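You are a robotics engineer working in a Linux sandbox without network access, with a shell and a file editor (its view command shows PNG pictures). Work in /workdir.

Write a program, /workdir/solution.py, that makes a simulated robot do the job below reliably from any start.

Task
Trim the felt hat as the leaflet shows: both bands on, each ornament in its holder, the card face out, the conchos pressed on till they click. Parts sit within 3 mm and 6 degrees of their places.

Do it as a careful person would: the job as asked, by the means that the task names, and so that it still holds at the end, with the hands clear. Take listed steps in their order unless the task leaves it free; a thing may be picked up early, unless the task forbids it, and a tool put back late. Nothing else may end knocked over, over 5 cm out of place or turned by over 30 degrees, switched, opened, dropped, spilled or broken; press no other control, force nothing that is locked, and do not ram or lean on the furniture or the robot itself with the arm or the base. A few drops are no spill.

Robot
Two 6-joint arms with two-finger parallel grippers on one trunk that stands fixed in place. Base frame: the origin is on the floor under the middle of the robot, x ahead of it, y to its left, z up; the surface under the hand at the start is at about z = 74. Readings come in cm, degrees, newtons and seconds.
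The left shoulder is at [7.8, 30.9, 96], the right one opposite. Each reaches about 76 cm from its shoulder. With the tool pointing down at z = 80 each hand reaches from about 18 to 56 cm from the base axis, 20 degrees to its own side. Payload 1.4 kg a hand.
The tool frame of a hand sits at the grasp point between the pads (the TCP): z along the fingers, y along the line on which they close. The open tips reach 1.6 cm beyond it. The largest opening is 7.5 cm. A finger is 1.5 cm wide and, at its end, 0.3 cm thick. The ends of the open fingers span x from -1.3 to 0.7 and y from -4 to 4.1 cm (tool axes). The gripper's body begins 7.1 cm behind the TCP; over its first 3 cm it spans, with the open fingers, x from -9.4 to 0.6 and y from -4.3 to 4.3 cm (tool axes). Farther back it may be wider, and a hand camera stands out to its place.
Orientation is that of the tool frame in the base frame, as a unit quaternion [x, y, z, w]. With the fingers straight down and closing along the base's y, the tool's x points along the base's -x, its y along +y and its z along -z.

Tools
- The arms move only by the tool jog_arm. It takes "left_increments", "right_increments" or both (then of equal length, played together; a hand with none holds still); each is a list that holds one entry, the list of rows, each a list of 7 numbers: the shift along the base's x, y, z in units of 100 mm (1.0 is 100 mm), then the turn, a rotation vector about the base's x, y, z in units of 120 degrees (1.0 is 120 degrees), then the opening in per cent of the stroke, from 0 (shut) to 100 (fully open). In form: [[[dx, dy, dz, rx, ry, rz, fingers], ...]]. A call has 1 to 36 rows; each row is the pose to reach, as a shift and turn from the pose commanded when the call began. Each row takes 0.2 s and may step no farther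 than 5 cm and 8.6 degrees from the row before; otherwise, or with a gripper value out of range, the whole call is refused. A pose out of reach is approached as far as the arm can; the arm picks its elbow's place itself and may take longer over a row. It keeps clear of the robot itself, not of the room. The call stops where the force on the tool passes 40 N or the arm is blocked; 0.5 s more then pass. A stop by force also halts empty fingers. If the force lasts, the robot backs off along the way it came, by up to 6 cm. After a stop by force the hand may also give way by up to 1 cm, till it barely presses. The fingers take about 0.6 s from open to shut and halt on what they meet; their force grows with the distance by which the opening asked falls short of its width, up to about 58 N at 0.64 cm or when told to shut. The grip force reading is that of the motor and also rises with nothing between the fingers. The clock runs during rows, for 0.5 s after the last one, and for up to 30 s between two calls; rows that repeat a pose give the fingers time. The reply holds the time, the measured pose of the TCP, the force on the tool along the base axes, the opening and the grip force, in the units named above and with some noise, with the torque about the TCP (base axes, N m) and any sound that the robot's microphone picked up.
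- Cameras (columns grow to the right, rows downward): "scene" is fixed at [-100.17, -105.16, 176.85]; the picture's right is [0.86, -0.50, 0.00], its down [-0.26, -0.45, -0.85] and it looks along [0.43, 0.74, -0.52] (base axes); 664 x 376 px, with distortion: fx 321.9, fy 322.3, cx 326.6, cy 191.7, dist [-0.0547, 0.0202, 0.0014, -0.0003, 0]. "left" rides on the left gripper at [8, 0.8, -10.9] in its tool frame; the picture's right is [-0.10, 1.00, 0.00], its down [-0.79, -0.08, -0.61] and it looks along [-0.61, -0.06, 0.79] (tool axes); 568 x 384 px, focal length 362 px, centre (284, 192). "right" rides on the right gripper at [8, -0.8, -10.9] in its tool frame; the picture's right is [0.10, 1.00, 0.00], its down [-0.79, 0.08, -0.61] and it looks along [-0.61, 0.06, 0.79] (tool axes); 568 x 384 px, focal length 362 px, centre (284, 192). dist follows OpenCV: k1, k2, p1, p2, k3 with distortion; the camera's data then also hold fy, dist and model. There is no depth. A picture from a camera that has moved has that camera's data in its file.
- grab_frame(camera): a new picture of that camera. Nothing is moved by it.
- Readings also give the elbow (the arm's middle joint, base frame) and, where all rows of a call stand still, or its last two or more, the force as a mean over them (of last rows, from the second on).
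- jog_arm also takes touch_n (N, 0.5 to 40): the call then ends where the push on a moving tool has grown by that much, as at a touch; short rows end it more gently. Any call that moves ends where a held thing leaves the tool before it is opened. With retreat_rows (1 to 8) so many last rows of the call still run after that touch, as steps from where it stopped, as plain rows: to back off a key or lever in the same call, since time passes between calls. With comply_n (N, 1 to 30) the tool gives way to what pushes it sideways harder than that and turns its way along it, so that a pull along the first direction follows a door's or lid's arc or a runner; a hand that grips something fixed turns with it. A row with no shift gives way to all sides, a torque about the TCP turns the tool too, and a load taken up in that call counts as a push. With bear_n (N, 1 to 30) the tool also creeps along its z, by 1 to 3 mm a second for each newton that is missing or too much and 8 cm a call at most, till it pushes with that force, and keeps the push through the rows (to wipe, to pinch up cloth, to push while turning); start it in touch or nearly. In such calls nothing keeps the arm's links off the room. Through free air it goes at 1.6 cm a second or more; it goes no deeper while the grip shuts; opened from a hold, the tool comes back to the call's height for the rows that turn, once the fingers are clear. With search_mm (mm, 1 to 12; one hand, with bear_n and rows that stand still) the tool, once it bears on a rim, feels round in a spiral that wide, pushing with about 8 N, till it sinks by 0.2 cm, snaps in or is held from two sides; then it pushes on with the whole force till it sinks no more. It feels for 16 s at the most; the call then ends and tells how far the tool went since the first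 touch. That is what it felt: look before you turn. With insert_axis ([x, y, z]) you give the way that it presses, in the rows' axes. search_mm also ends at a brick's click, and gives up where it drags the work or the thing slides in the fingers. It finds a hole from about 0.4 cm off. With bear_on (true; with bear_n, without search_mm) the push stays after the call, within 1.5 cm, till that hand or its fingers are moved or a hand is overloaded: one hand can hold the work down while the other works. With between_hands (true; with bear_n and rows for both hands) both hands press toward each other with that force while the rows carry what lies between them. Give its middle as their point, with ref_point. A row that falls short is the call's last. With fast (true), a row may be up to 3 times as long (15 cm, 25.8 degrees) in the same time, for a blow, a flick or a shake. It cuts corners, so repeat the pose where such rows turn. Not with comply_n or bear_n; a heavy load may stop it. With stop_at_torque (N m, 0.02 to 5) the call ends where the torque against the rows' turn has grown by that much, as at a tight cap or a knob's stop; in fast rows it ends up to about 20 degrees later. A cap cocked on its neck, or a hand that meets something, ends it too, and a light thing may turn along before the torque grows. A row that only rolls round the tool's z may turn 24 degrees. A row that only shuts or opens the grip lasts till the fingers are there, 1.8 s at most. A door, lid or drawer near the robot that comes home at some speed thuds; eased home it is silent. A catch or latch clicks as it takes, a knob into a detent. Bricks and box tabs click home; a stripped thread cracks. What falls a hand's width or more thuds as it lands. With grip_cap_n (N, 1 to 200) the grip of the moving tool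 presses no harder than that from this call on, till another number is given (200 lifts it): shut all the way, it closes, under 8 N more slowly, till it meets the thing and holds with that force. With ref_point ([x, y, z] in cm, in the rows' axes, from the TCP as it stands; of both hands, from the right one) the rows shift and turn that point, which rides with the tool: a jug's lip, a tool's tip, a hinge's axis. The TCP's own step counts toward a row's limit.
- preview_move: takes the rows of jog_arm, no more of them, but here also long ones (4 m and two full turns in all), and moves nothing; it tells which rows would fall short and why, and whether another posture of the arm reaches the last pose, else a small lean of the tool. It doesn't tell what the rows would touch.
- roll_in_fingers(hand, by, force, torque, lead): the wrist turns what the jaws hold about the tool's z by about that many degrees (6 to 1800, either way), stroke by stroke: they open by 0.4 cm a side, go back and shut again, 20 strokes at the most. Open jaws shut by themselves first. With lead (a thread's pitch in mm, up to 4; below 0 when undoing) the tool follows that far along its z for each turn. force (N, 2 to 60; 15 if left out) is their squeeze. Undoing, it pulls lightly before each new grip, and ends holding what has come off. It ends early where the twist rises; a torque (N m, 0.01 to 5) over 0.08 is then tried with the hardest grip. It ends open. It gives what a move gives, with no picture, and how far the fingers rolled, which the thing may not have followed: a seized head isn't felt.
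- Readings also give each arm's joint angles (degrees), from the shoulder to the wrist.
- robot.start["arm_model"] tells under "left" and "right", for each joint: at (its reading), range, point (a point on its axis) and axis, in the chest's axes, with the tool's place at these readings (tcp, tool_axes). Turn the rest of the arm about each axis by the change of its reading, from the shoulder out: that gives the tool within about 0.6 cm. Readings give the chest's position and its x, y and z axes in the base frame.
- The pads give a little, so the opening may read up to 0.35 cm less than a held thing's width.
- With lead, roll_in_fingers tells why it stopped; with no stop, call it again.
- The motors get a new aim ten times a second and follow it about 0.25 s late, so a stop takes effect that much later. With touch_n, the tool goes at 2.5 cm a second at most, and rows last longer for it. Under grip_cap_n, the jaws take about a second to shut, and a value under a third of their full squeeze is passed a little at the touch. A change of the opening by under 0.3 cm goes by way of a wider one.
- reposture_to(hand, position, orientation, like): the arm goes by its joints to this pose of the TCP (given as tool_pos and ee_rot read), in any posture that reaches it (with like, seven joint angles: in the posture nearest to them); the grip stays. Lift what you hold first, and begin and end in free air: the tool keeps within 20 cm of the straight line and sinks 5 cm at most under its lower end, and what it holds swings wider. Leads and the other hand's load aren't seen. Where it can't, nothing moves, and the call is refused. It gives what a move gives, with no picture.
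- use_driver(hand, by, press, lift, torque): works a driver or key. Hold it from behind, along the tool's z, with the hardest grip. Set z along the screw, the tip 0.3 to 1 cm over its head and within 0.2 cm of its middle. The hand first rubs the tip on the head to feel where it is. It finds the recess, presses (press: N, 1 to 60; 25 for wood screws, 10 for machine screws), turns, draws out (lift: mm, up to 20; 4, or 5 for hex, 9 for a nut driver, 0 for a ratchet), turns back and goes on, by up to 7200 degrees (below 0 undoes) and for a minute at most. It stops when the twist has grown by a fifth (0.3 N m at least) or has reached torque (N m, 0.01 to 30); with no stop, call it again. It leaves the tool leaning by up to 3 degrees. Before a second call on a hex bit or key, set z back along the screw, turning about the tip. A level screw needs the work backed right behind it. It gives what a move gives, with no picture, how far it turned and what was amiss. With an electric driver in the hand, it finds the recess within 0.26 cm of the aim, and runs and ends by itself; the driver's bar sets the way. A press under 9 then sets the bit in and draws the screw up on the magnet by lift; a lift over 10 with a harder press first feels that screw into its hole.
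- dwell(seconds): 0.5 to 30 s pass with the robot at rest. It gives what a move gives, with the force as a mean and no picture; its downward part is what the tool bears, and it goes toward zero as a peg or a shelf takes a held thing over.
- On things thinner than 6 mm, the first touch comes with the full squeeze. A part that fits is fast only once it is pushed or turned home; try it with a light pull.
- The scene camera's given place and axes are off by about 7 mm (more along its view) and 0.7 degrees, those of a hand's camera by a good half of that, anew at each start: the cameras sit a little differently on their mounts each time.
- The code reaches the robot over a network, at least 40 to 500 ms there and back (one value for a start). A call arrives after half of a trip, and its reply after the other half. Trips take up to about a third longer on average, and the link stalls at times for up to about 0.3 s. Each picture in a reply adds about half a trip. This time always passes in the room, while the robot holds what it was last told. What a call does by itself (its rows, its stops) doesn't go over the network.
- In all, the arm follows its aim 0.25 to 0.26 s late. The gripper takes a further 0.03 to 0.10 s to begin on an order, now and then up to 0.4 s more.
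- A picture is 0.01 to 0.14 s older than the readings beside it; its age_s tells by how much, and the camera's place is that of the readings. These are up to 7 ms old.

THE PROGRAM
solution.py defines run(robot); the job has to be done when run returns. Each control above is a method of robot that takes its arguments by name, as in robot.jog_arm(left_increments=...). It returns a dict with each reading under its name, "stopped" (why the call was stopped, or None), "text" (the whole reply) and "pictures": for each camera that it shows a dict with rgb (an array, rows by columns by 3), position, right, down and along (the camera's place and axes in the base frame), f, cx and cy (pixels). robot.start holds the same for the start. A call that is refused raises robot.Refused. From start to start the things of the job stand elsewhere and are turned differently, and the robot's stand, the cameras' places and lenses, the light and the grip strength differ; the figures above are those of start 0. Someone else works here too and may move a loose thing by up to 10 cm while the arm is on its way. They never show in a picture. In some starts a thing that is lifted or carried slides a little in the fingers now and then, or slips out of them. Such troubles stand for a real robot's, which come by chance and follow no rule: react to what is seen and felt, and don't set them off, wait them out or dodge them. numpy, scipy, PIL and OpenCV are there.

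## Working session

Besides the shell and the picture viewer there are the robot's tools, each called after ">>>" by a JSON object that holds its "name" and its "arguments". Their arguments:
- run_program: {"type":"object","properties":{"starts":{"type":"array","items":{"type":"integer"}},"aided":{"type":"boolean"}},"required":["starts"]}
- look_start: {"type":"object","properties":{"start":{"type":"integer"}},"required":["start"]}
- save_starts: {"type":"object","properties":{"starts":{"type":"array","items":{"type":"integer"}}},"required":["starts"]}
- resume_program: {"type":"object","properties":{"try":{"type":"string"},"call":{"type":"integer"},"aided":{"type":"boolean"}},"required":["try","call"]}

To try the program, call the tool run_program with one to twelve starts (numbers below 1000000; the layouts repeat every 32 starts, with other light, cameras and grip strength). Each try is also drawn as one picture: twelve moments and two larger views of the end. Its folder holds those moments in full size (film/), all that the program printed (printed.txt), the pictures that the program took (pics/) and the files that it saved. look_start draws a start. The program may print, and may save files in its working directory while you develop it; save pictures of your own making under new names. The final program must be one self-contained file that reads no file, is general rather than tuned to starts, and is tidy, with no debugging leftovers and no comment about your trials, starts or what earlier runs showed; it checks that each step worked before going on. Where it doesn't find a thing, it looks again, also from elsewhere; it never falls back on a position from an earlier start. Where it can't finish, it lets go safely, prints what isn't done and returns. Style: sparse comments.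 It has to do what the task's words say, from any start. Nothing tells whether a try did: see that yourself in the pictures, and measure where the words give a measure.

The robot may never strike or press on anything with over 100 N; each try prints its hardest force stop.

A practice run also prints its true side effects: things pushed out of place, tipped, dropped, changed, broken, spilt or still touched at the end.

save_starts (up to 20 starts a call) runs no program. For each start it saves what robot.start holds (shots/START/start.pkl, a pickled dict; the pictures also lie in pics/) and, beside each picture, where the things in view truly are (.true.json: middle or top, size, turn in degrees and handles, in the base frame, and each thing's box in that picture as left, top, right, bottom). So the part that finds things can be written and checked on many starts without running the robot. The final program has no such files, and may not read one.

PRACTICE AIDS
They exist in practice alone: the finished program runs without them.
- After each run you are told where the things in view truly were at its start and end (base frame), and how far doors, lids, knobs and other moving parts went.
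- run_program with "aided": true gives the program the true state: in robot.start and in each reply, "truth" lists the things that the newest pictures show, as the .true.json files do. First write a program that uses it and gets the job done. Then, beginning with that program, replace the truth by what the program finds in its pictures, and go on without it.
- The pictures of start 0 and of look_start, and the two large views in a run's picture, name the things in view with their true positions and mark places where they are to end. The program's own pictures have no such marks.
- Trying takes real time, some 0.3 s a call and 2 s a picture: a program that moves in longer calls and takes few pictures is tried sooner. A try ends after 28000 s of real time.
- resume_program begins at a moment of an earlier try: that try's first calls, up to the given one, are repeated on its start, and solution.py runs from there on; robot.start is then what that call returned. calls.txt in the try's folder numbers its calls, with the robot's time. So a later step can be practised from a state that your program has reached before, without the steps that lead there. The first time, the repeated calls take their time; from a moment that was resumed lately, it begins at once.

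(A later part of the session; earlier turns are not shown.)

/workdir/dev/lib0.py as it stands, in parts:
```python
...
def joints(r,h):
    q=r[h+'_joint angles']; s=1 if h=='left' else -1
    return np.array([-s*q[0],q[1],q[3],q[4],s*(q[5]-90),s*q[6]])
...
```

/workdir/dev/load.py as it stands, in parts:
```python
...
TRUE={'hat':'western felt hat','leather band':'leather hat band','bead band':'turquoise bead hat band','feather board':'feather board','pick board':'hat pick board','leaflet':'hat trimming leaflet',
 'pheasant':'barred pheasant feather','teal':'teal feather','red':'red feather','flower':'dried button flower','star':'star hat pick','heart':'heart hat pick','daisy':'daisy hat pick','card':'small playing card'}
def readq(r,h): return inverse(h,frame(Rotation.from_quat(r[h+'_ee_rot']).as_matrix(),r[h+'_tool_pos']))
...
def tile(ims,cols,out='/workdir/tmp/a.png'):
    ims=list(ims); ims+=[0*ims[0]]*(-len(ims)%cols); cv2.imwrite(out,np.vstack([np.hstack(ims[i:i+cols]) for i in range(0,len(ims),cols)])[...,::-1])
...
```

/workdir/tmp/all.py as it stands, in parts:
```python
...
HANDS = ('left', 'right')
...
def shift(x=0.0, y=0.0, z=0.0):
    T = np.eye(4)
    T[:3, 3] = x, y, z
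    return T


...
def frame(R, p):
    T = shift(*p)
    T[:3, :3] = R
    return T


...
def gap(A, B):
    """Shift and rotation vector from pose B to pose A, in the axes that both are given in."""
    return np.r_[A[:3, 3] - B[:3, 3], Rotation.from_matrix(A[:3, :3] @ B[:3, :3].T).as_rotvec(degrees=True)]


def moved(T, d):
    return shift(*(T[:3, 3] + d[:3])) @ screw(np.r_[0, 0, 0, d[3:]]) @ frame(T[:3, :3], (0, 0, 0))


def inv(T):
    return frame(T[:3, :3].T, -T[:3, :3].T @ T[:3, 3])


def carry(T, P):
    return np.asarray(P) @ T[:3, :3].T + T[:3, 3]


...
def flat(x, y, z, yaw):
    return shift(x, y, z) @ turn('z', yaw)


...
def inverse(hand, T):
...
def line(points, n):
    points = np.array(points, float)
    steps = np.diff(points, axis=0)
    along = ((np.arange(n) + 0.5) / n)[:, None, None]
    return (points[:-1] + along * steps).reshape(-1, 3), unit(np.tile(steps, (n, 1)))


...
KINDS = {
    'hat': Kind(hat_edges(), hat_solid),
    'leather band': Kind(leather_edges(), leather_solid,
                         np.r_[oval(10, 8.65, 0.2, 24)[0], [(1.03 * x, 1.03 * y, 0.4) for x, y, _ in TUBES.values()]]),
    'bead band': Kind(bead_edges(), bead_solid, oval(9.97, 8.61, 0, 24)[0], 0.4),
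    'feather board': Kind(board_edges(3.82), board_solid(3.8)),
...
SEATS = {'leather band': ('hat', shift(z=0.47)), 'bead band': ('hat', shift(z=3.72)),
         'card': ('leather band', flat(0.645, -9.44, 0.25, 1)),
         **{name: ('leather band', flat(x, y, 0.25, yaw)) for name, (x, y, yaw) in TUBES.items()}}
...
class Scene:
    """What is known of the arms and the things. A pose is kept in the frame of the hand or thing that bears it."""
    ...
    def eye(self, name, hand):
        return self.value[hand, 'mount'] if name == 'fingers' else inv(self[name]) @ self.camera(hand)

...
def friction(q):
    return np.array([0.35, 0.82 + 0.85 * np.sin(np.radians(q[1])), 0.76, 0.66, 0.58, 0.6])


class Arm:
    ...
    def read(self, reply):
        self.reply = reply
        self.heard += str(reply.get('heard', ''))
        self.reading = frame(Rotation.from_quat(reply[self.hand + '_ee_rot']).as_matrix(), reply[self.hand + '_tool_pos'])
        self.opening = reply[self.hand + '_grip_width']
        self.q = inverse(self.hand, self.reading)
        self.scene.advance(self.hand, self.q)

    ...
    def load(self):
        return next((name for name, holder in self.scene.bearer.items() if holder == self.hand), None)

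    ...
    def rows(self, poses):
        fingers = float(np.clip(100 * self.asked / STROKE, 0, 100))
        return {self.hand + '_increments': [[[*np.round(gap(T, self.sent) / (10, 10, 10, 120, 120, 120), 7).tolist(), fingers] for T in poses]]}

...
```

```bash
cd /workdir && grep -v "take \|press \|concho" runs/025_start30/trace.txt | awk -F'[][ ]' '$2<=540' | cut -c1-190 | tail -n +8
```

```text
[27 151s] studs [ 0.1  -0.19 -0.31] pick bo 17/17 hat 52/84
[27 151s] DONE hat | ((44.10 -9.60 79.60) -87.00 0 (74.00 85.20))
[28 151s] plan leather band right [9.63 0.95 3.03] -80.87 20.85 (1.11 0.81) | ((33.80 22.60 76.20) -90.00 0 (74.80 77.60))
[40 172s] grip leather band 0.28 [ 0.01  0.02 -0.11  0.15  0.1  -0.77] | ((34.90 22.80 76.50) -97.00 1 (74.70 78.20))
[42 174s] lift leather band feather 28/46 leather 33/63 hat 44/51 [ 0.04  0.29  0.05  0.98 -0.58  4.74] | ((34.70 22.50 79.80) -97.00 1 (78.10 81.50))
[44 184s] look leather band leather 34/61 hat 12/24 | ((44.10 -10.10 88.70) -89.00 1 (87.20 90.30))
[46 186s] look leather band leather 34/60 hat 17/30 | ((43.80 -10.00 87.40) -88.00 1 (85.80 89.00))
[48 189s] look leather band leather 27/51 hat 30/35 | ((43.70 -9.90 84.80) -88.00 1 (83.30 86.40))
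[50 192s] look leather band leather 23/39 hat 23/30 | ((43.60 -9.90 81.60) -88.00 0 (80.10 83.10))
[51 193s] release leather band 5.00 [ 0.15 -0.01  4.64 -0.37 -0.17 -0.04] | ((43.70 -9.80 80.50) -88.00 1 (79.00 82.10))
[57 204s] check leather band feather 40/43 leather 101/126 hat 35/44 [ 0.04  0.03 -0.1   0.04  0.18  0.16] | ((43.70 -9.70 75.90) -87.00 0 (74.50 77.30))
[59 207s] check leather band feather 10/10 leather 135/152 hat 90/115 [ 0.06  0.05 -0.08  0.09  0.19  0.52] | ((43.70 -9.70 75.90) -87.00 0 (74.50 77.30))
[59 207s] DONE leather band | ((43.70 -9.70 75.90) -87.00 0 (74.50 77.30))
[59 207s] plan bead band right [-9.44 -2.76  0.88] 110.64 5.00 (0.76) | ((30.50 -41.70 76.00) -88.00 0 (75.60 76.40))
[72 227s] grip bead band 0.64 [ 0.06 -0.02  0.12 -0.03 -0.    0.25] | ((30.70 -41.60 76.00) -89.00 0 (75.60 76.40))
[74 229s] lift bead band pick bo 27/27 bead ba 16/17 [ 0.02  0.06  0.13 -0.08 -0.03  1.03] | ((30.80 -41.70 79.90) -89.00 0 (79.50 80.30))
[76 238s] look bead band leather 0/8 bead ba 16/21 hat 20/35 | ((44.40 -9.50 86.70) -88.00 0 (86.20 87.20))
[79 241s] look bead band leather 0/8 bead ba 16/21 hat 19/32 | ((44.30 -9.30 85.70) -88.00 0 (85.20 86.20))
[81 243s] look bead band bead ba 17/21 hat 20/32 | ((44.30 -9.40 83.30) -88.00 1 (82.80 83.80))
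[83 246s] look bead band bead ba 15/21 hat 21/33 | ((44.40 -9.50 81.40) -87.00 1 (80.80 82.00))
[85 248s] release bead band 6.40 [   0.08    0.16    2.81    0.46   -0.04 -179.5 ] | ((44.50 -9.60 80.30) -88.00 1 (79.60 80.90))
[91 260s] check bead band feather 41/43 leather 89/107 bead ba 41/55 hat 37/43 [   0.03    0.04   -0.03    0.2    -0.88 -179.44] | ((44.20 -9.50 77.70) -87.00 0 (77.30 78.10))
[93 263s] check bead band feather 9/9 leather 116/128 bead ba 29/31 hat 85/115 [   0.04    0.07   -0.09   -0.21   -1.34 -179.27] | ((44.20 -9.50 77.70) -87.00 0 (77.30 78.10))
[93 263s] DONE bead band | ((44.20 -9.50 77.70) -87.00 0 (77.30 78.10))
[96 267s] rack card leather 31/41 pick bo 40/47 card 38/40 hat 59/69 | [22.81  1.06  3.3 ] -1.00 2 74.80
[96 267s] plan card 3.09 -0.00 30.00 | [22.81  1.06  3.3 ] -1.00 2 74.80
[105 284s] grip card 0.05 [ 0.1  -0.    0.13 -0.02 -0.25  0.22] | [22.82  1.16  3.3 ] 1.00 1 74.80
[109 293s] look card feather 32/64 leather 31/39 card 18/20 hat 21/27 | [ 1.32 -9.73  7.4 ] 1.00 9 78.60
[113 297s] look card feather 0/47 leather 32/42 card 13/20 hat 16/25 | [ 0.83 -9.51  6.2 ] 1.00 10 77.40
[116 300s] look card feather 0/39 leather 30/38 card 12/20 hat 13/24 | [ 0.83 -9.51  5.5 ] 1.00 10 76.70
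[120 305s] dip card [-0.27  0.3 ] [ 0.44  0.03  1.56 -0.45 -8.63  0.55] | [ 0.73 -9.4   4.8 ] 2.00 10 76.10
[121 306s] slid card [-0.2   0.37] [-0.38 -0.07  1.62  0.14 -8.72  0.68] | [-0.07 -9.46  4.9 ] 2.00 10 76.10
[122 307s] sink card [-0.64 -0.11] [ 0.02  0.12  1.17 -0.69 -8.02 -0.12] | [ 0.23 -9.37  4.4 ] 1.00 10 75.70
[123 308s] sink card [-0.95 -0.65] [ 0.13 -0.01  0.74 -0.5  -4.58 -0.04] | [ 0.38 -9.4   4.  ] 0.00 6 75.30
[124 308s] look card feather 0/54 leather 19/32 hat 14/24 | [ 0.28 -9.39  4.  ] 0.00 6 75.30
[125 310s] release card [ 0.09  0.01  0.14 -0.55 -1.36 -0.23] | [ 0.52 -9.43  3.4 ] -1.00 3 74.80
[131 320s] check card feather 34/36 leather 125/166 pick bo 9/9 card 48/59 hat 84/122 [ 0.09 -0.03  0.21 -1.94  0.82  0.62] | [ 0.64 -9.24  3.3 ] 0.00 3 74.80
[131 320s] DONE card | [ 0.64 -9.24  3.3 ] 0.00 3 74.80
[134 329s] spot [38.04 43.51 75.3 ] 0.51 (28)
[134 329s] spot [45.13 40.4  75.3 ] 0.44 (33)
[138 338s] spot [24.34  7.73 75.3 ] 0.35 (32)
[336 577s] CALL []
[417 710s] rack star pick bo 48/50 star 19/24 | [40.17 -0.95  4.2 ] -3.00 4 74.70
[417 710s] plan star 0.00 180.00 0.00 | [40.17 -0.95  4.2 ] -3.00 4 74.70
[427 727s] grip star 0.55 [-0.05 -0.02  0.13 -0.31  0.13  0.23] | [40.17 -0.95  4.2 ] -1.00 4 74.70
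[431 737s] look star leather 18/27 pick bo 39/39 star 0/16 hat 23/29 | [ 5.72 -8.19  9.3 ] 6.00 1 79.90
[435 741s] look star leather 22/32 pick bo 35/35 star 0/17 hat 17/25 | [ 5.44 -7.96  8.1 ] 7.00 1 78.70
[439 744s] look star leather 23/32 pick bo 31/31 star 0/16 hat 16/24 | [ 5.65 -7.88  7.3 ] 7.00 1 77.90
[444 750s] peck star (0 0) [-0.14 -0.09  2.05 -1.67 -0.38  0.35] | [ 5.62 -8.18  6.3 ] 7.00 4 76.80
[447 753s] release star [-0.11  0.23  0.34 -0.79 -0.55  0.24] | [ 5.42 -7.97  4.6 ] 6.00 3 75.10
[453 762s] check star feather 13/14 leather 119/175 pick bo 24/25 star 11/22 hat 72/84 [ 0.01  0.    0.04 -1.26 -3.12 -0.49] | [ 5.35 -7.76  3.9 ] 6.00 5 74.40
[453 762s] DONE star | [ 5.35 -7.76  3.9 ] 6.00 5 74.40
[456 766s] rack heart pick bo 51/54 heart 28/37 hat 37/47 | [28.47 -0.82  4.  ] -4.00 4 74.70
[456 766s] plan heart 0.00 180.00 0.00 | [28.47 -0.82  4.  ] -4.00 4 74.70
[468 785s] grip heart 0.54 [ 0.    0.01  0.11 -0.47  0.95 -0.  ] | [28.45 -0.92  4.  ] -6.00 4 74.70
[472 791s] look heart leather 26/37 pick bo 17/17 heart 14/17 hat 24/32 | [ 8.51 -5.83  9.  ] 11.00 0 79.80
[475 794s] look heart leather 27/38 pick bo 16/16 heart 13/17 hat 23/29 | [ 8.42 -5.72  7.9 ] 11.00 1 78.70
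[479 798s] look heart leather 20/35 pick bo 15/15 heart 14/17 hat 21/28 | [ 8.54 -5.53  7.2 ] 11.00 1 78.00
[484 804s] peck heart (0 0) [-0.11  0.06  1.88 -1.26 -0.31  0.06] | [ 9.04 -5.32  5.8 ] 12.00 2 76.60
[487 807s] release heart [-0.01  0.08  0.02 -1.36 -0.38 -0.06] | [ 8.87 -5.37  4.  ] 11.00 2 74.80
[493 816s] check heart leather 122/172 pick bo 26/26 heart 19/37 hat 44/49 [ 0.02 -0.    0.13 -1.12 -3.08 -0.1 ] | [ 8.76 -5.45  4.  ] 11.00 5 74.70
[493 816s] DONE heart | [ 8.76 -5.45  4.  ] 11.00 5 74.70
[495 821s] rack daisy pick bo 53/54 daisy 32/38 hat 23/33 | [34.25 -1.33  4.1 ] -4.00 4 74.70
[495 821s] plan daisy 0.00 180.00 0.00 | [34.25 -1.33  4.1 ] -4.00 4 74.70
[506 838s] grip daisy 0.51 [-0.08  0.01 -0.08 -0.64 -0.2  -0.14] | [34.25 -1.33  4.1 ] -4.00 5 74.70
[510 846s] look daisy leather 19/26 pick bo 14/14 daisy 0/14 hat 37/45 | [10.19 -2.81  9.2 ] 17.00 1 79.80
[513 849s] look daisy leather 18/25 pick bo 13/13 daisy 10/14 hat 35/45 | [10.14 -2.4   8.1 ] 17.00 1 78.80
[517 853s] look daisy leather 18/25 pick bo 12/12 daisy 11/14 hat 29/42 | [10.22 -2.51  7.2 ] 18.00 2 77.90
[522 859s] peck daisy (0 0) [-0.01 -0.13  2.22 -0.43 -0.01  0.18] | [10.42 -2.54  6.5 ] 18.00 3 77.10
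[526 861s] look daisy leather 14/23 pick bo 12/12 daisy 0/14 hat 29/45 | [10.11 -2.6   7.3 ] 18.00 3 77.80
[531 867s] peck daisy (0 0) [-0.08 -0.24  1.49 -0.06  0.1  -0.23] | [10.2  -2.71  5.9 ] 17.00 5 76.40
[533 869s] release daisy [-0.14 -0.36 -0.12 -1.03  0.53  0.1 ] | [10.19 -2.81  4.2 ] 18.00 6 74.80
[539 878s] check daisy leather 52/71 pick bo 21/21 daisy 0/39 hat 27/35 [ 0. -0.  0.  0.  0.  0.] | [12.27 -3.87  0.3 ] 103.00 90 74.50
[539 878s] FAILED daisy the daisy is not seated | [12.27 -3.87  0.3 ] 103.00 90 74.50
```

```bash
cd /workdir && cat dev/v2.py; grep -v "take \|press \|concho" runs/025_start30/trace.txt | awk -F'[][ ]' '$2>=590' | grep "look\|peck\|release\|check\|grip\|plan" | cut -c1-170 | head -42
```

```text
exec(open('/workdir/dev/load.py').read())
# usage: run name:n ... -> crops round the tip of the thing
S,L=shots(sys.argv[1]); S={s['n']:s for s in S}; out=[]; raw='raw' in sys.argv
for a in sys.argv[2:]:
    if ':' not in a: continue
    name,n=a.split(':'); s=S[int(n)]; sc=s['sc']; name={'leather':'leather band','bead':'bead band'}.get(name,name.replace('_',' '))
    u=s['pic'].project(carry(inv(sc.eye(name,s['hand'])),np.array([0,0,1.5]))); k=3
    I=cv2.resize(s['data']['rgb'],None,fx=k,fy=k,interpolation=cv2.INTER_CUBIC) if raw else overlay(sc,s['pic'],k)
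    I=cv2.getRectSubPix(I,(420,450),tuple(map(float,np.clip(u,(70,75),(498,309))*k))); cv2.putText(I,a,(3,14),0,.55,(0,255,0),2); out.append(I)
tile(out,4)
[595 977s] plan flower 0.25 -120.00 10.00 | [-28.72   8.52   5.8 ] -7.00 1 74.80
[606 992s] grip flower 1.92 [-0.01  0.03  0.12  0.15  0.21 -0.3 ] | [-28.72   8.52   5.8 ] -7.00 2 74.70
[610 1004s] look flower flower 18/29 leather 82/110 pick bo 54/60 hat 31/65 | [ -4.46 -10.48  10.2 ] -6.00 1 79.10
[614 1008s] look flower flower 24/30 leather 101/150 pick bo 49/54 hat 37/65 | [-4.07 -9.82  9.1 ] -5.00 2 78.00
[617 1011s] look flower flower 23/29 leather 98/158 pick bo 48/51 hat 35/64 | [-3.92 -9.44  8.4 ] -4.00 1 77.40
[623 1018s] peck flower (0 0) [ 0.01  0.09  1.61 -0.01  1.15 -0.17] | [-3.57 -8.98  7.1 ] -5.00 1 76.00
[626 1021s] release flower [0.03 0.1  0.36 0.12 0.96 0.15] | [-3.68 -9.07  5.8 ] -5.00 1 74.80
[632 1029s] check flower feather 26/31 flower 20/22 leather 123/177 pick bo 18/19 hat 58/93 [-0.02  0.01  0.25 -1.84  3.89 -0.1 ] | [-3.34 -8.8   5.8 ] -7.00 5 74.70
[634 1035s] plan red 0.12 180.00 5.00 | [-40.11  10.12   6.9 ] -7.00 2 74.80
[648 1056s] grip red 0.07 [-0.04  0.11 -0.42  1.37  1.14 -0.28] | [-40.12  10.02   6.9 ] -7.00 3 74.80
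[652 1067s] look red red 30/36 leather 27/41 pick bo 8/17 hat 0/28 | [-7.34 -8.52 11.4 ] -10.00 1 79.30
[656 1070s] look red red 22/36 leather 37/75 pick bo 10/15 hat 13/25 | [-7.48 -8.   10.2 ] -9.00 2 78.10
[660 1074s] look red red 26/37 leather 44/78 pick bo 0/9 hat 11/24 | [-7.56 -7.88  9.  ] -9.00 3 76.90
[664 1079s] peck red (0 0) [-0.84 -0.62  1.75  0.95  0.65  0.06] | [-7.8  -8.16  8.3 ] -9.00 2 76.20
[666 1081s] release red [-0.38 -0.36  0.    1.53  0.02  0.6 ] | [-7.38 -8.01  6.6 ] -9.00 3 74.50
[672 1091s] check red feather 37/41 red 0/76 leather 131/188 hat 53/93 [0. 0. 0. 0. 0. 0.] | [-12.71 -12.89   0.4 ] -30.00 97 73.80
[676 1097s] plan red 0.12 180.00 5.00 | [-12.71 -12.89   0.4 ] -30.00 97 73.80
[692 1121s] grip red 0.00 [-0.26  0.17 -0.23 -0.   -0.34  0.13] | [-12.71 -12.89   0.4 ] -30.00 97 73.80
[699 1133s] plan red 0.12 180.00 5.00 | [-12.71 -12.89   0.4 ] -30.00 97 73.80
[715 1157s] grip red 0.00 [-0.63  0.47 -0.65 -0.86 -0.9   0.12] | [-12.71 -12.89   0.4 ] -30.00 97 73.80
[722 1169s] plan red 0.12 180.00 5.00 | [-12.71 -12.89   0.4 ] -30.00 97 73.80
[738 1193s] grip red 0.01 [-0.66  0.55 -0.71 -0.82 -1.06 -0.1 ] | [-12.71 -12.89   0.4 ] -30.00 97 73.80
[744 1206s] plan teal 1.46 180.00 10.00 | [-22.82   8.2    7.5 ] -7.00 1 74.80
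[760 1230s] grip teal 0.10 [-0.5   0.62 -1.06 -0.59 -0.18  0.06] | [-22.84   8.     7.5 ] -6.00 1 74.80
[774 1294s] look teal teal 20/36 leather 55/71 pick bo 15/26 hat 20/39 | [-9.43 -5.44 12.  ] -12.00 1 79.30
[778 1298s] look teal teal 21/36 leather 53/87 pick bo 10/21 hat 17/33 | [-9.7 -5.8 10.6] -12.00 1 78.00
[782 1302s] look teal teal 28/36 leather 45/73 pick bo 0/23 hat 15/31 | [-9.27 -5.68  9.6 ] -12.00 2 76.90
[786 1308s] peck teal (0 0) [-0.21 -0.12  1.98  1.43 -1.47  0.17] | [-9.21 -5.89  9.3 ] -13.00 3 76.60
[788 1310s] release teal [-0.13 -0.18  0.11  0.92 -1.14  0.37] | [-9.07 -5.72  7.4 ] -12.00 2 74.80
[794 1321s] check teal feather 0/48 teal 55/74 leather 115/178 hat 39/59 [ 0.02  0.    0.53 -3.68 -1.17 -0.53] | [-8.86 -5.15  7.4 ] -9.00 4 74.80
[806 1352s] plan teal 0.73 180.00 10.00 | [-8.86 -5.15  7.4 ] -9.00 4 74.80
[822 1377s] grip teal 0.12 [-0.51  0.14 -0.71  0.21  0.22 -0.02] | [-8.98 -5.19  7.5 ] -10.00 4 74.80
[826 1382s] look teal teal 23/37 leather 39/67 pick bo 0/28 hat 23/37 | [-9.64 -5.86 12.3 ] -13.00 2 79.60
[830 1386s] look teal teal 25/36 leather 52/74 pick bo 10/21 hat 16/32 | [-9.83 -5.82 10.3 ] -14.00 1 77.70
[834 1390s] look teal teal 28/37 leather 44/81 pick bo 12/24 hat 15/32 | [-9.28 -5.63  9.4 ] -14.00 3 76.70
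[839 1396s] peck teal (0 0) [-0.28 -0.12  1.39  0.57 -0.22  0.25] | [-9.22 -5.71  8.5 ] -14.00 3 75.80
[841 1397s] release teal [-0.24 -0.12  0.35  0.41  0.09  0.26] | [-9.1  -5.64  7.4 ] -14.00 2 74.70
[847 1409s] check teal feather 47/51 teal 50/70 leather 115/182 hat 48/60 [-0.03 -0.01  0.3  -2.36  4.2  -0.18] | [-8.52 -5.77  7.4 ] -22.00 4 74.70
[850 1415s] plan pheasant 0.26 180.00 10.00 | [-30.44   8.63   8.1 ] -27.00 3 74.80
[866 1439s] grip pheasant 0.12 [-0.03  0.36 -0.43  0.23  0.4   0.01] | [-30.44   8.63   8.1 ] -27.00 3 74.80
[870 1447s] look pheasant pheasan 28/39 leather 55/98 hat 33/51 | [-11.25  -3.39  11.8 ] -19.00 1 78.50
[874 1451s] look pheasant pheasan 30/40 leather 49/89 hat 35/55 | [-11.45  -2.94  10.7 ] -19.00 2 77.40
```

```bash
cd /workdir && cat > dev/lag.py <<'E'
exec(open('/workdir/dev/load.py').read())
def pose(r,h): return frame(Rotation.from_quat(r[h+'_ee_rot']).as_matrix(),r[h+'_tool_pos'])
def moves(run):
    L=pickle.load(open(f'/workdir/runs/{run}/log.pkl','rb')); out=[]; sent={}; q={}
    st=L.get('start') or pickle.load(open(f'/workdir/shots/{int(run.split("start")[1])%32 or 0}/start.pkl','rb'))
    for h in HANDS: sent[h]=pose(st,h); q[h]=readq(st,h)
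    for e in L['log']:
        if e['name']!='jog_arm': continue
        h=[k for k in e['kw'] if 'incr' in k][0].split('_')[0]; rows=np.array(e['kw'][h+'_increments'][0]); r=e['r']
        c0=inverse(h,sent[h]); sent[h]=moved(sent[h],rows[-1,:6]*(10,10,10,120,120,120)); qn=readq(r,h); stop=r['stopped'] or 'short' in r['text']
        c=inverse(h,sent[h])
        if c is not None and c0 is not None: out.append(dict(n=e['n'],h=h,rows=len(rows),c0=c0,c=c,q0=q[h],q=qn,stop=stop,F=np.array(r[h+'_wrist_force']),w=r[h+'_grip_width'],still=not rows[:,:6].any()))
        q[h]=qn
        if stop: sent[h]=pose(r,h)
    return out
if __name__=='__main__':
  for run in sys.argv[1:]:
    M=moves(run)
    for h in HANDS:
        m=[x for x in M if x['h']==h and not x['stop'] and not x['still']]
        lag=np.array([x['c']-x['q'] for x in m]); d=np.array([x['q']-x['q0'] for x in m]); Q=np.array([x['q'] for x in m]); n=np.array([x['n'] for x in m]); one=np.array([x['rows']==1 for x in m])
        fr=np.array([friction(q) for q in Q])
        for name,sel in (('1st',n<np.median(n)),('2nd',n>=np.median(n))):
            up=[np.median((lag-fr)[sel&one&(d[:,j]>.25),j]) for j in range(6)]; dn=[np.median((lag+fr)[sel&one&(d[:,j]<-.25),j]) for j in range(6)]
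            print(run,h,name,'bias',(np.array(up)+dn)/2,'extra',(np.array(up)-dn)/2)
E
python3 dev/lag.py 025_start7 025_start3 025_start8 025_start30 2>/dev/null
```

```text
025_start7 left 1st bias [  nan  0.07   nan -0.02 -0.21 -0.11] extra [  nan -0.15   nan -0.03  0.2   0.04]
025_start7 left 2nd bias [  nan -0.38  0.52 -0.07 -0.07 -0.09] extra [  nan  0.08 -0.37  0.11  0.02  0.03]
025_start7 right 1st bias [ 0.05  0.62  0.29 -0.13  0.05  0.01] extra [ 0.12 -0.85 -0.16  0.27  0.2   0.01]
025_start7 right 2nd bias [ 0.09 -0.26  0.41 -0.33  0.06  0.1 ] extra [ 0.13  0.02 -0.52 -0.1   0.1   0.04]
025_start3 left 1st bias [nan nan nan nan nan nan] extra [nan nan nan nan nan nan]
025_start3 left 2nd bias [nan nan nan nan nan nan] extra [nan nan nan nan nan nan]
025_start3 right 1st bias [-0.15 -0.2  -0.08  0.8   0.3   1.86] extra [ 0.27  0.1  -1.23 -0.26  0.37 -0.08]
025_start3 right 2nd bias [-0.57  0.35 -1.92  3.39 -2.07  2.51] extra [-0.33  0.74 -1.06  0.13 -1.15 -0.25]
025_start8 left 1st bias [  nan   nan  0.86 -0.69  0.09   nan] extra [  nan   nan -0.54 -0.28  0.05   nan]
025_start8 left 2nd bias [  nan -0.21  0.72 -0.14 -0.09 -0.04] extra [  nan  0.04 -0.48  0.01 -0.04  0.13]
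025_start8 right 1st bias [-0.08 -0.09  0.86 -0.47  0.11  0.1 ] extra [-0.09 -0.   -0.69 -0.41  0.03 -0.1 ]
025_start8 right 2nd bias [  nan -0.07  0.43 -0.13  0.23  0.11] extra [  nan -0.11 -0.51  0.    0.05 -0.03]
025_start30 left 1st bias [ 0.64  0.82 -4.36  1.6  -0.95 -0.4 ] extra [-0.2  -0.6   0.15 -0.82 -0.11 -0.01]
025_start30 left 2nd bias [  nan  1.38 -4.49  2.6  -1.24 -0.52] extra [  nan  0.1   0.11 -0.39 -0.04  0.11]
025_start30 right 1st bias [ 0.08 -0.34  0.75 -1.79  0.08 -0.02] extra [-0.03 -0.07 -0.62 -1.76  0.12  0.01]
025_start30 right 2nd bias [  nan -0.27  0.59  0.11  0.18  0.04] extra [  nan -0.   -0.43 -0.04  0.15  0.01]
```

```bash
cd /workdir && cat > dev/lag2.py <<'E'
import sys; sys.path.insert(0,'/workdir/dev')
from lag import *
M=[]
for run,hs in (('025_start7',HANDS),('025_start8',HANDS),('025_start30',['right'])):
    m=[x for x in moves(run) if x['h'] in hs]
    print(run,[x['n'] for x in m if x['stop']]); M+=[x for x in m if not x['still'] and abs(x['F'][2])<4.5]
pickle.dump(M,open('/workdir/tmp/M.pkl','wb'))
ims=[]
for j in range(6):
    I=np.full((400,400,3),255,np.uint8); k=50
    for a in range(-4,5): cv2.line(I,(200+a*k,0),(200+a*k,400),(220,)*3); cv2.line(I,(0,200+a*k),(400,200+a*k),(220,)*3)
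    cv2.line(I,(0,400),(400,0),(200,)*3); cv2.line(I,(0,200),(400,200),(150,)*3); cv2.line(I,(200,0),(200,400),(150,)*3)
    for x in M:
        u,v=x['c'][j]-x['q0'][j],x['q'][j]-x['q0'][j]
        if x['rows']==1: col=(255,0,0) if x['q'][1]>45 else (0,0,255)
        else: col=(0,170,0); big=np.clip(v,-2.6,2.6); u+=big-v; v=big+np.random.uniform(-.3,.3)*(abs(v)>2.6); u+=v-big
        cv2.circle(I,(int(200+u*k),int(200-v*k)),1,col,-1)
    cv2.putText(I,'q%d'%(j+1),(5,20),0,.7,(0,0,0),2); ims.append(I)
tile(ims,3)
E
python3 dev/lag2.py
```

```text
025_start7 []
025_start8 []
025_start30 []
```

View /workdir/tmp/a.png

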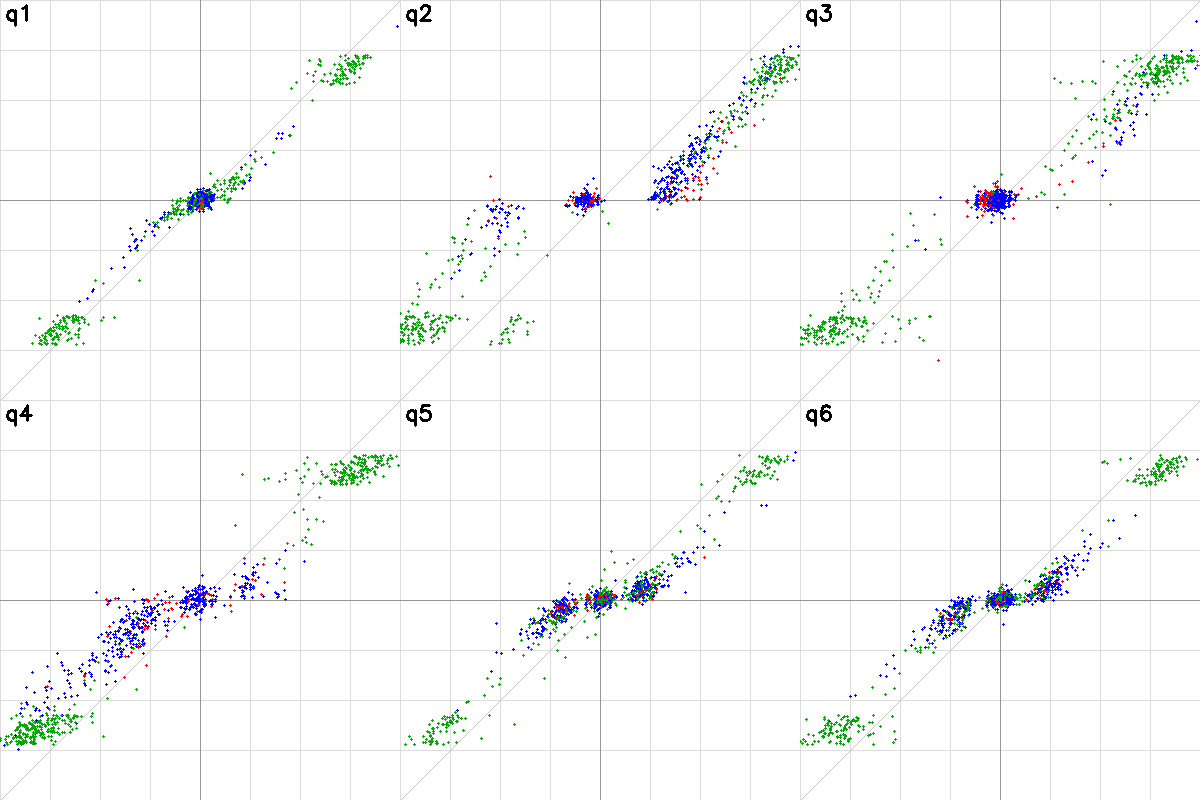

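```bash
cd /workdir && cat > tmp/w.py <<'E'
import sys; sys.path.insert(0,'/workdir/dev')
from lag import *
for run in ('025_start7','025_start8'):
  L=pickle.load(open(f'/workdir/runs/{run}/log.pkl','rb')); R={e['n']:e['r'] for e in L['log'] if e['name']=='jog_arm'}; ns=sorted(R); prev=dict(zip(ns[1:],ns))
  M=[x for x in moves(run) if x['rows']==1 and not x['still'] and x['n'] in prev]
  for j,k in ((0,0),(1,1),(2,3),(3,4),(4,5),(5,6)):
    A=np.array([(x['q'][j]-x['q0'][j],R[x['n']][x['h']+'_joint angles'][k]-R[prev[x['n']]][x['h']+'_joint angles'][k],x['c'][j]-x['q0'][j]) for x in M if abs(x['c'][j]-x['q0'][j])<.3])
    print(run,j,len(A),'sd inverse %.3f  sd joint %.3f corr %.2f'%(A[:,0].std(),A[:,1].std(),np.corrcoef(A[:,0],A[:,1])[0,1]))
E
python3 tmp/w.py; python3 dev/v2.py 025_start30 star:431 star:435 star:439 daisy:510 daisy:513 daisy:517 daisy:526 star:453
```

```text
025_start7 0 180 sd inverse 0.071  sd joint 0.084 corr 0.22
025_start7 1 71 sd inverse 0.249  sd joint 0.256 corr 0.96
025_start7 2 161 sd inverse 0.137  sd joint 0.115 corr 0.69
025_start7 3 48 sd inverse 0.154  sd joint 0.101 corr 0.78
025_start7 4 80 sd inverse 0.092  sd joint 0.073 corr -0.25
025_start7 5 82 sd inverse 0.079  sd joint 0.051 corr -0.13
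025_start8 0 198 sd inverse 0.066  sd joint 0.073 corr 0.17
025_start8 1 45 sd inverse 0.112  sd joint 0.097 corr 0.79
025_start8 2 176 sd inverse 0.176  sd joint 0.154 corr 0.80
025_start8 3 51 sd inverse 0.145  sd joint 0.112 corr 0.71
025_start8 4 90 sd inverse 0.083  sd joint 0.073 corr -0.27
025_start8 5 97 sd inverse 0.097  sd joint 0.081 corr -0.63
```

View /workdir/tmp/a.png

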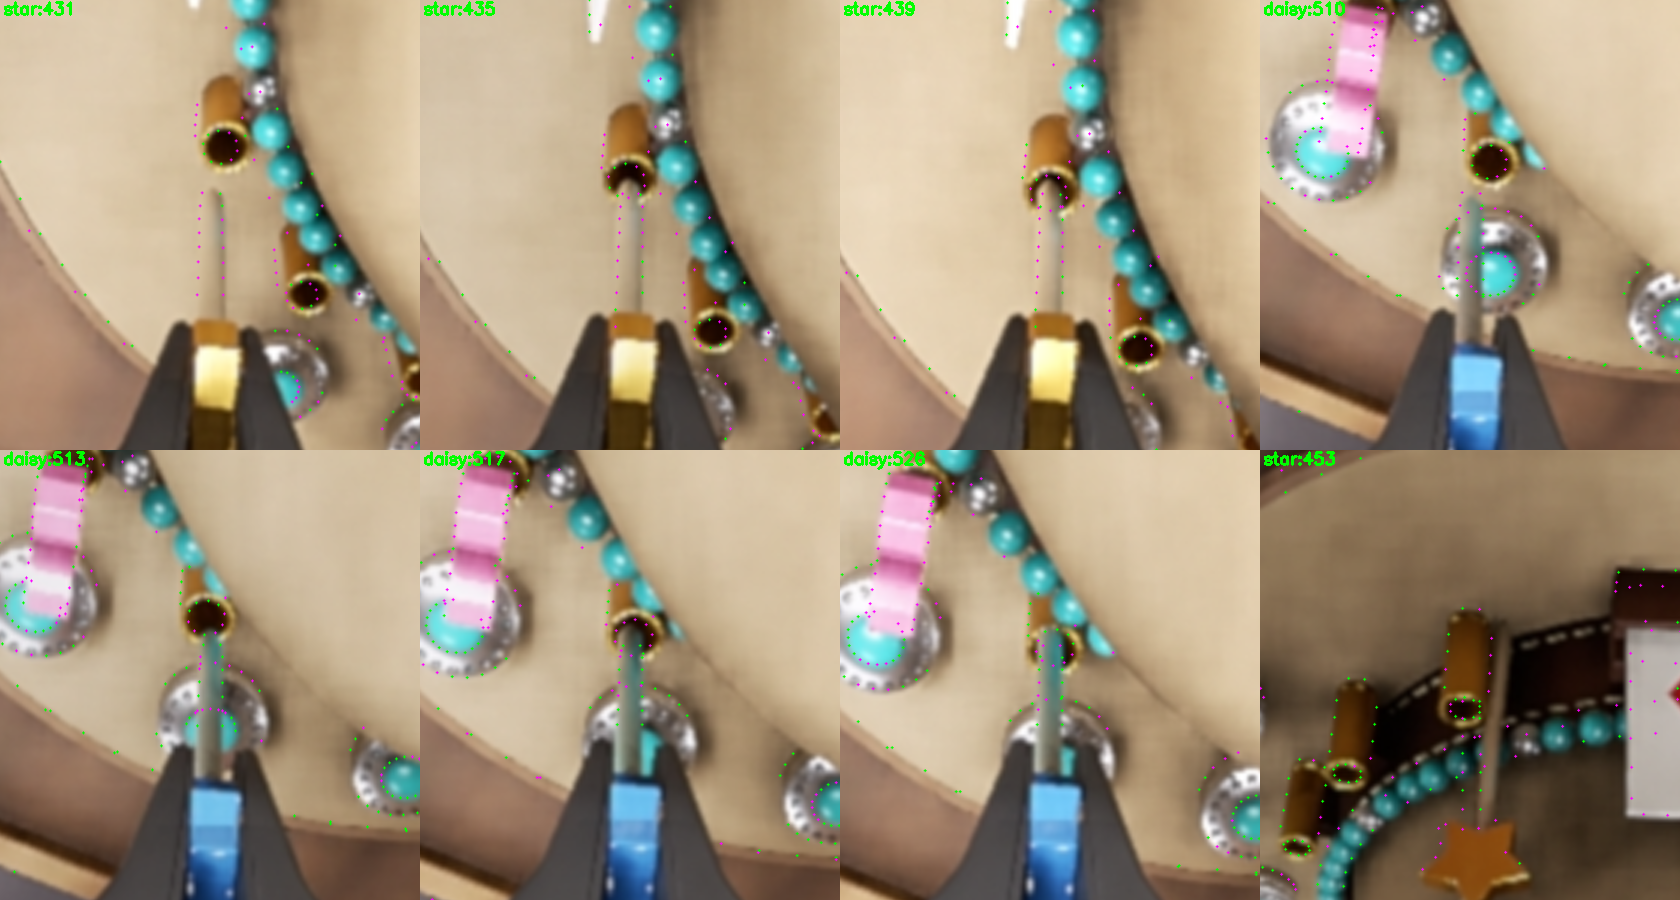

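```bash
cd /workdir && cat > dev/tip.py <<'E'
import sys; exec(open('/workdir/dev/load.py').read())
run,name,a,b=sys.argv[1],sys.argv[2],int(sys.argv[3]),int(sys.argv[4])
L=pickle.load(open(f'/workdir/runs/{run}/log.pkl','rb')); tr={}; S={s['n']:s for s in L['shots']}; sc=None
for e in L['log']:
    r=e['r']
    for t in r.get('truth',[]): tr[t['name']]=t
    if e['n'] in S: sc=Scene(); sc.__dict__.update(S[e['n']]['scene'])
    if a<=e['n']<=b and e['name']!='preview_move':
        h=sc.bearer[name]
        if h not in HANDS: continue
        if e['name']=='jog_arm': sc.joints[h]=readq(r,h)
        seat=sc['leather band']@SEATS[name][1]; m=gap(inv(seat)@sc[name],np.eye(4)); t=tr[TRUE[name]]; lb=tr[TRUE['leather band']]
        B=flat(*lb['centre'][:2],74.47,lb['yaw'])@shift(y=.45)@SEATS[name][1]
        mid=carry(inv(seat)@sc[name],(0,0,KINDS[name].length/2))
        print(e['n'],e['name'][:3],'tip',m[:3]-(0,0,2.55),'rot',m[3:].round(1),'mid est',mid,'true',carry(inv(B),t['centre']),t['tilt'],'foot %.2f'%(t['foot_top_z'][0]-77.27),r.get(h+'_wrist_force',''),'hat',tr[TRUE['hat']]['centre'][:2],lb['yaw'])
E
python3 dev/tip.py 025_start30 star 435 447; python3 dev/tip.py 025_start30 daisy 513 533
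```

```text
435 gra tip [-0.49  0.07  1.37] rot [-0.3 -0.9  0.5] mid est [-0.55  0.09  7.83] true [-0.73  0.05  7.88] 1 foot 1.43  hat [44.2, -9.4] -84.0
436 jog tip [-0.04 -0.14  0.52] rot [-1.5 -0.7  0.2] mid est [-0.08 -0.03  6.98] true [-0.35 -0.04  6.98] 2 foot 0.53 [-2.5, -0.1, 0.6] hat [44.2, -9.4] -84.0
437 jog tip [-0.25  0.1   0.58] rot [-1.  -0.1  0.3] mid est [-0.26  0.17  7.04] true [-0.52  0.11  7.08] 1 foot 0.53 [0.5, 1.4, 0.5] hat [44.2, -9.4] -84.0
438 jog tip [-0.26  0.03  0.58] rot [-1.2 -0.1  0.3] mid est [-0.27  0.11  7.04] true [-0.52  0.11  7.08] 1 foot 0.63 [3.2, 1.0, -0.1] hat [44.2, -9.4] -84.0
439 gra tip [-0.34  0.04  0.57] rot [-1.2 -0.   0.3] mid est [-0.34  0.12  7.02] true [-0.52  0.11  7.08] 1 foot 0.63  hat [44.2, -9.4] -84.0
440 jog tip [-0.31 -0.14  0.28] rot [-1.9  1.9  0.1] mid est [-0.18 -0.    6.73] true [-0.35 -0.04  6.78] 3 foot 0.33 [-2.7, -0.6, 0.5] hat [44.2, -9.4] -84.0
441 jog tip [-0.64 -0.18  0.37] rot [-1.9  2.6  0.4] mid est [-0.46 -0.05  6.82] true [-0.56 -0.09  6.88] 3 foot 0.33 [0.6, 0.3, 0.1] hat [44.2, -9.4] -84.0
442 jog tip [-0.59 -0.16  0.36] rot [-2.   2.4  0.1] mid est [-0.42 -0.03  6.81] true [-0.54  0.01  6.88] 3 foot 0.33 [0.9, 0.0, -1.0] hat [44.2, -9.4] -84.0
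443 jog tip [-0.39 -0.18 -0.16] rot [-2.3  2.5  0.5] mid est [-0.22 -0.02  6.29] true [-0.44 -0.01  6.38] 3 foot -0.17 [-2.4, -0.9, 1.4] hat [44.2, -9.4] -84.0
444 jog tip [-0.59 -0.21 -0.48] rot [-2.6  2.7  0.9] mid est [-0.41 -0.04  5.97] true [-0.59 -0.19  6.08] 4 foot -0.47 [-0.2, 0.3, 1.9] hat [44.2, -9.4] -84.0
445 jog tip [-0.56 -0.61 -1.36] rot [-2.6  2.7  0.8] mid est [-0.38 -0.43  5.09] true [-0.66 -0.48  5.18] 4 foot -1.37 [2.9, 0.8, 0.1] hat [44.2, -9.4] -84.0
446 jog tip [-0.55 -0.29 -1.93] rot [-2.3  2.5  0.9] mid est [-0.38 -0.14  4.52] true [-0.59 -0.19  4.58] 4 foot -1.97 [-1.0, -0.7, 1.8] hat [44.2, -9.4] -84.0
447 jog tip [-0.57  0.1  -2.2 ] rot [-1.7  2.5  0.8] mid est [-0.4   0.22  4.26] true [-0.76  0.05  4.38] 3 foot -2.17 [-0.6, -0.3, 2.4] hat [44.2, -9.4] -83.0
513 gra tip [-0.19  0.1   1.29] rot [ 0.3 -2.1 -0.2] mid est [-0.34  0.08  7.71] true [-0.53  0.06  7.88] 1 foot 1.53  hat [44.2, -9.4] -83.0
514 jog tip [ 0.11 -0.07  0.72] rot [ 0.1 -0.9 -0.3] mid est [ 0.05 -0.07  7.13] true [-0.26 -0.07  7.38] 1 foot 0.93 [-2.9, 0.3, 1.2] hat [44.2, -9.4] -83.0
515 jog tip [-0.12  0.19  0.64] rot [ 0.5 -0.3 -0. ] mid est [-0.15  0.16  7.06] true [-0.4   0.11  7.28] 1 foot 0.83 [-2.2, -0.1, 2.2] hat [44.2, -9.4] -83.0
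516 jog tip [-0.28 -0.1   0.42] rot [-0.2 -0.1 -0. ] mid est [-0.29 -0.08  6.84] true [-0.48 -0.07  6.98] 2 foot 0.63 [-3.1, -0.7, 0.6] hat [44.2, -9.4] -83.0
517 gra tip [-0.14 -0.04  0.44] rot [ 0.1 -0.9 -0. ] mid est [-0.21 -0.04  6.85] true [-0.48 -0.07  6.98] 2 foot 0.63  hat [44.2, -9.4] -83.0
518 jog tip [-0.17 -0.09  0.46] rot [-0.1 -0.9 -0. ] mid est [-0.23 -0.08  6.87] true [-0.53 -0.16  6.98] 2 foot 0.63 [-3.7, -0.6, -1.2] hat [44.2, -9.4] -83.0
519 jog tip [-0.13 -0.02  0.25] rot [-0. -1.  0.] mid est [-0.19 -0.02  6.66] true [-0.48 -0.07  6.88] 2 foot 0.43 [-4.2, 0.6, 0.3] hat [44.2, -9.4] -83.0
520 jog tip [ 0.04 -0.15 -0.26] rot [-0.4 -0.  -0.3] mid est [ 0.04 -0.12  6.15] true [-0.34 -0.25  6.28] 3 foot -0.17 [-4.4, -0.7, 1.3] hat [44.2, -9.4] -83.0
521 jog tip [-0.08 -0.1  -0.31] rot [-0.4  0.1  0.2] mid est [-0.07 -0.08  6.11] true [-0.3  -0.16  6.28] 3 foot -0.17 [-6.5, -0.7, 4.9] hat [44.2, -9.4] -83.0
522 jog tip [-0.01 -0.11 -0.32] rot [-0.4 -0.   0.2] mid est [-0.01 -0.08  6.09] true [-0.3  -0.16  6.28] 3 foot -0.17 [-4.9, -1.3, 4.3] hat [44.2, -9.4] -83.0
523 jog tip [-0.12 -0.29  0.27] rot [-0.4  0.4  0.1] mid est [-0.09 -0.26  6.69] true [-0.48 -0.3   6.78] 3 foot 0.33 [0.9, 0.2, -2.9] hat [44.2, -9.4] -83.0
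524 jog tip [-0.16 -0.2   0.47] rot [-0.1  0.6  0.1] mid est [-0.12 -0.19  6.88] true [-0.48 -0.3   6.98] 3 foot 0.53 [1.6, 0.6, -2.7] hat [44.2, -9.4] -83.0
525 jog tip [-0.24  0.03  0.46] rot [0.3 0.8 0.1] mid est [-0.19  0.    6.87] true [-0.62 -0.12  6.98] 3 foot 0.53 [0.3, 0.8, -0.8] hat [44.2, -9.4] -83.0
526 gra tip [-0.3  -0.08  0.41] rot [0.2 0.8 0. ] mid est [-0.24 -0.1   6.82] true [-0.62 -0.12  7.08] 3 foot 0.53  hat [44.2, -9.4] -83.0
527 jog tip [-0.45 -0.02  0.41] rot [0.3 1.3 0. ] mid est [-0.36 -0.03  6.82] true [-0.66  0.01  7.08] 3 foot 0.63 [-2.8, 0.3, 1.1] hat [44.2, -9.4] -83.0
528 jog tip [-0.5  -0.04  0.35] rot [0.2 1.4 0. ] mid est [-0.41 -0.05  6.76] true [-0.66  0.01  6.98] 4 foot 0.53 [-4.0, -0.8, 0.9] hat [44.2, -9.4] -83.0
529 jog tip [-0.55 -0.08  0.38] rot [0.2 1.5 0.4] mid est [-0.44 -0.09  6.79] true [-0.71 -0.08  6.98] 4 foot 0.53 [-2.0, 0.1, -1.4] hat [44.2, -9.4] -83.0
530 jog tip [-0.38 -0.38 -0.33] rot [-0.6  2.6 -0.3] mid est [-0.21 -0.34  6.08] true [-0.52 -0.39  6.28] 5 foot -0.17 [-4.7, -0.2, 0.0] hat [44.2, -9.4] -83.0
531 jog tip [-0.52 -0.3  -1.02] rot [-0.8  2.9 -0.2] mid est [-0.33 -0.25  5.39] true [-0.57 -0.25  5.68] 5 foot -0.87 [-5.5, -0.5, -0.4] hat [44.2, -9.4] -83.0
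532 jog tip [-0.53 -0.24 -1.9 ] rot [-1.   3.1  0.2] mid est [-0.33 -0.17  4.51] true [-0.53 -0.16  4.78] 6 foot -1.67 [-5.0, 0.1, 1.7] hat [44.2, -9.4] -83.0
533 jog tip [-0.59 -0.43 -2.63] rot [-1.8  3.4  0.1] mid est [-0.36 -0.31  3.78] true [-0.61 -0.34  3.98] 6 foot -2.47 [-6.0, -0.5, 0.6] hat [44.2, -9.4] -83.0
```

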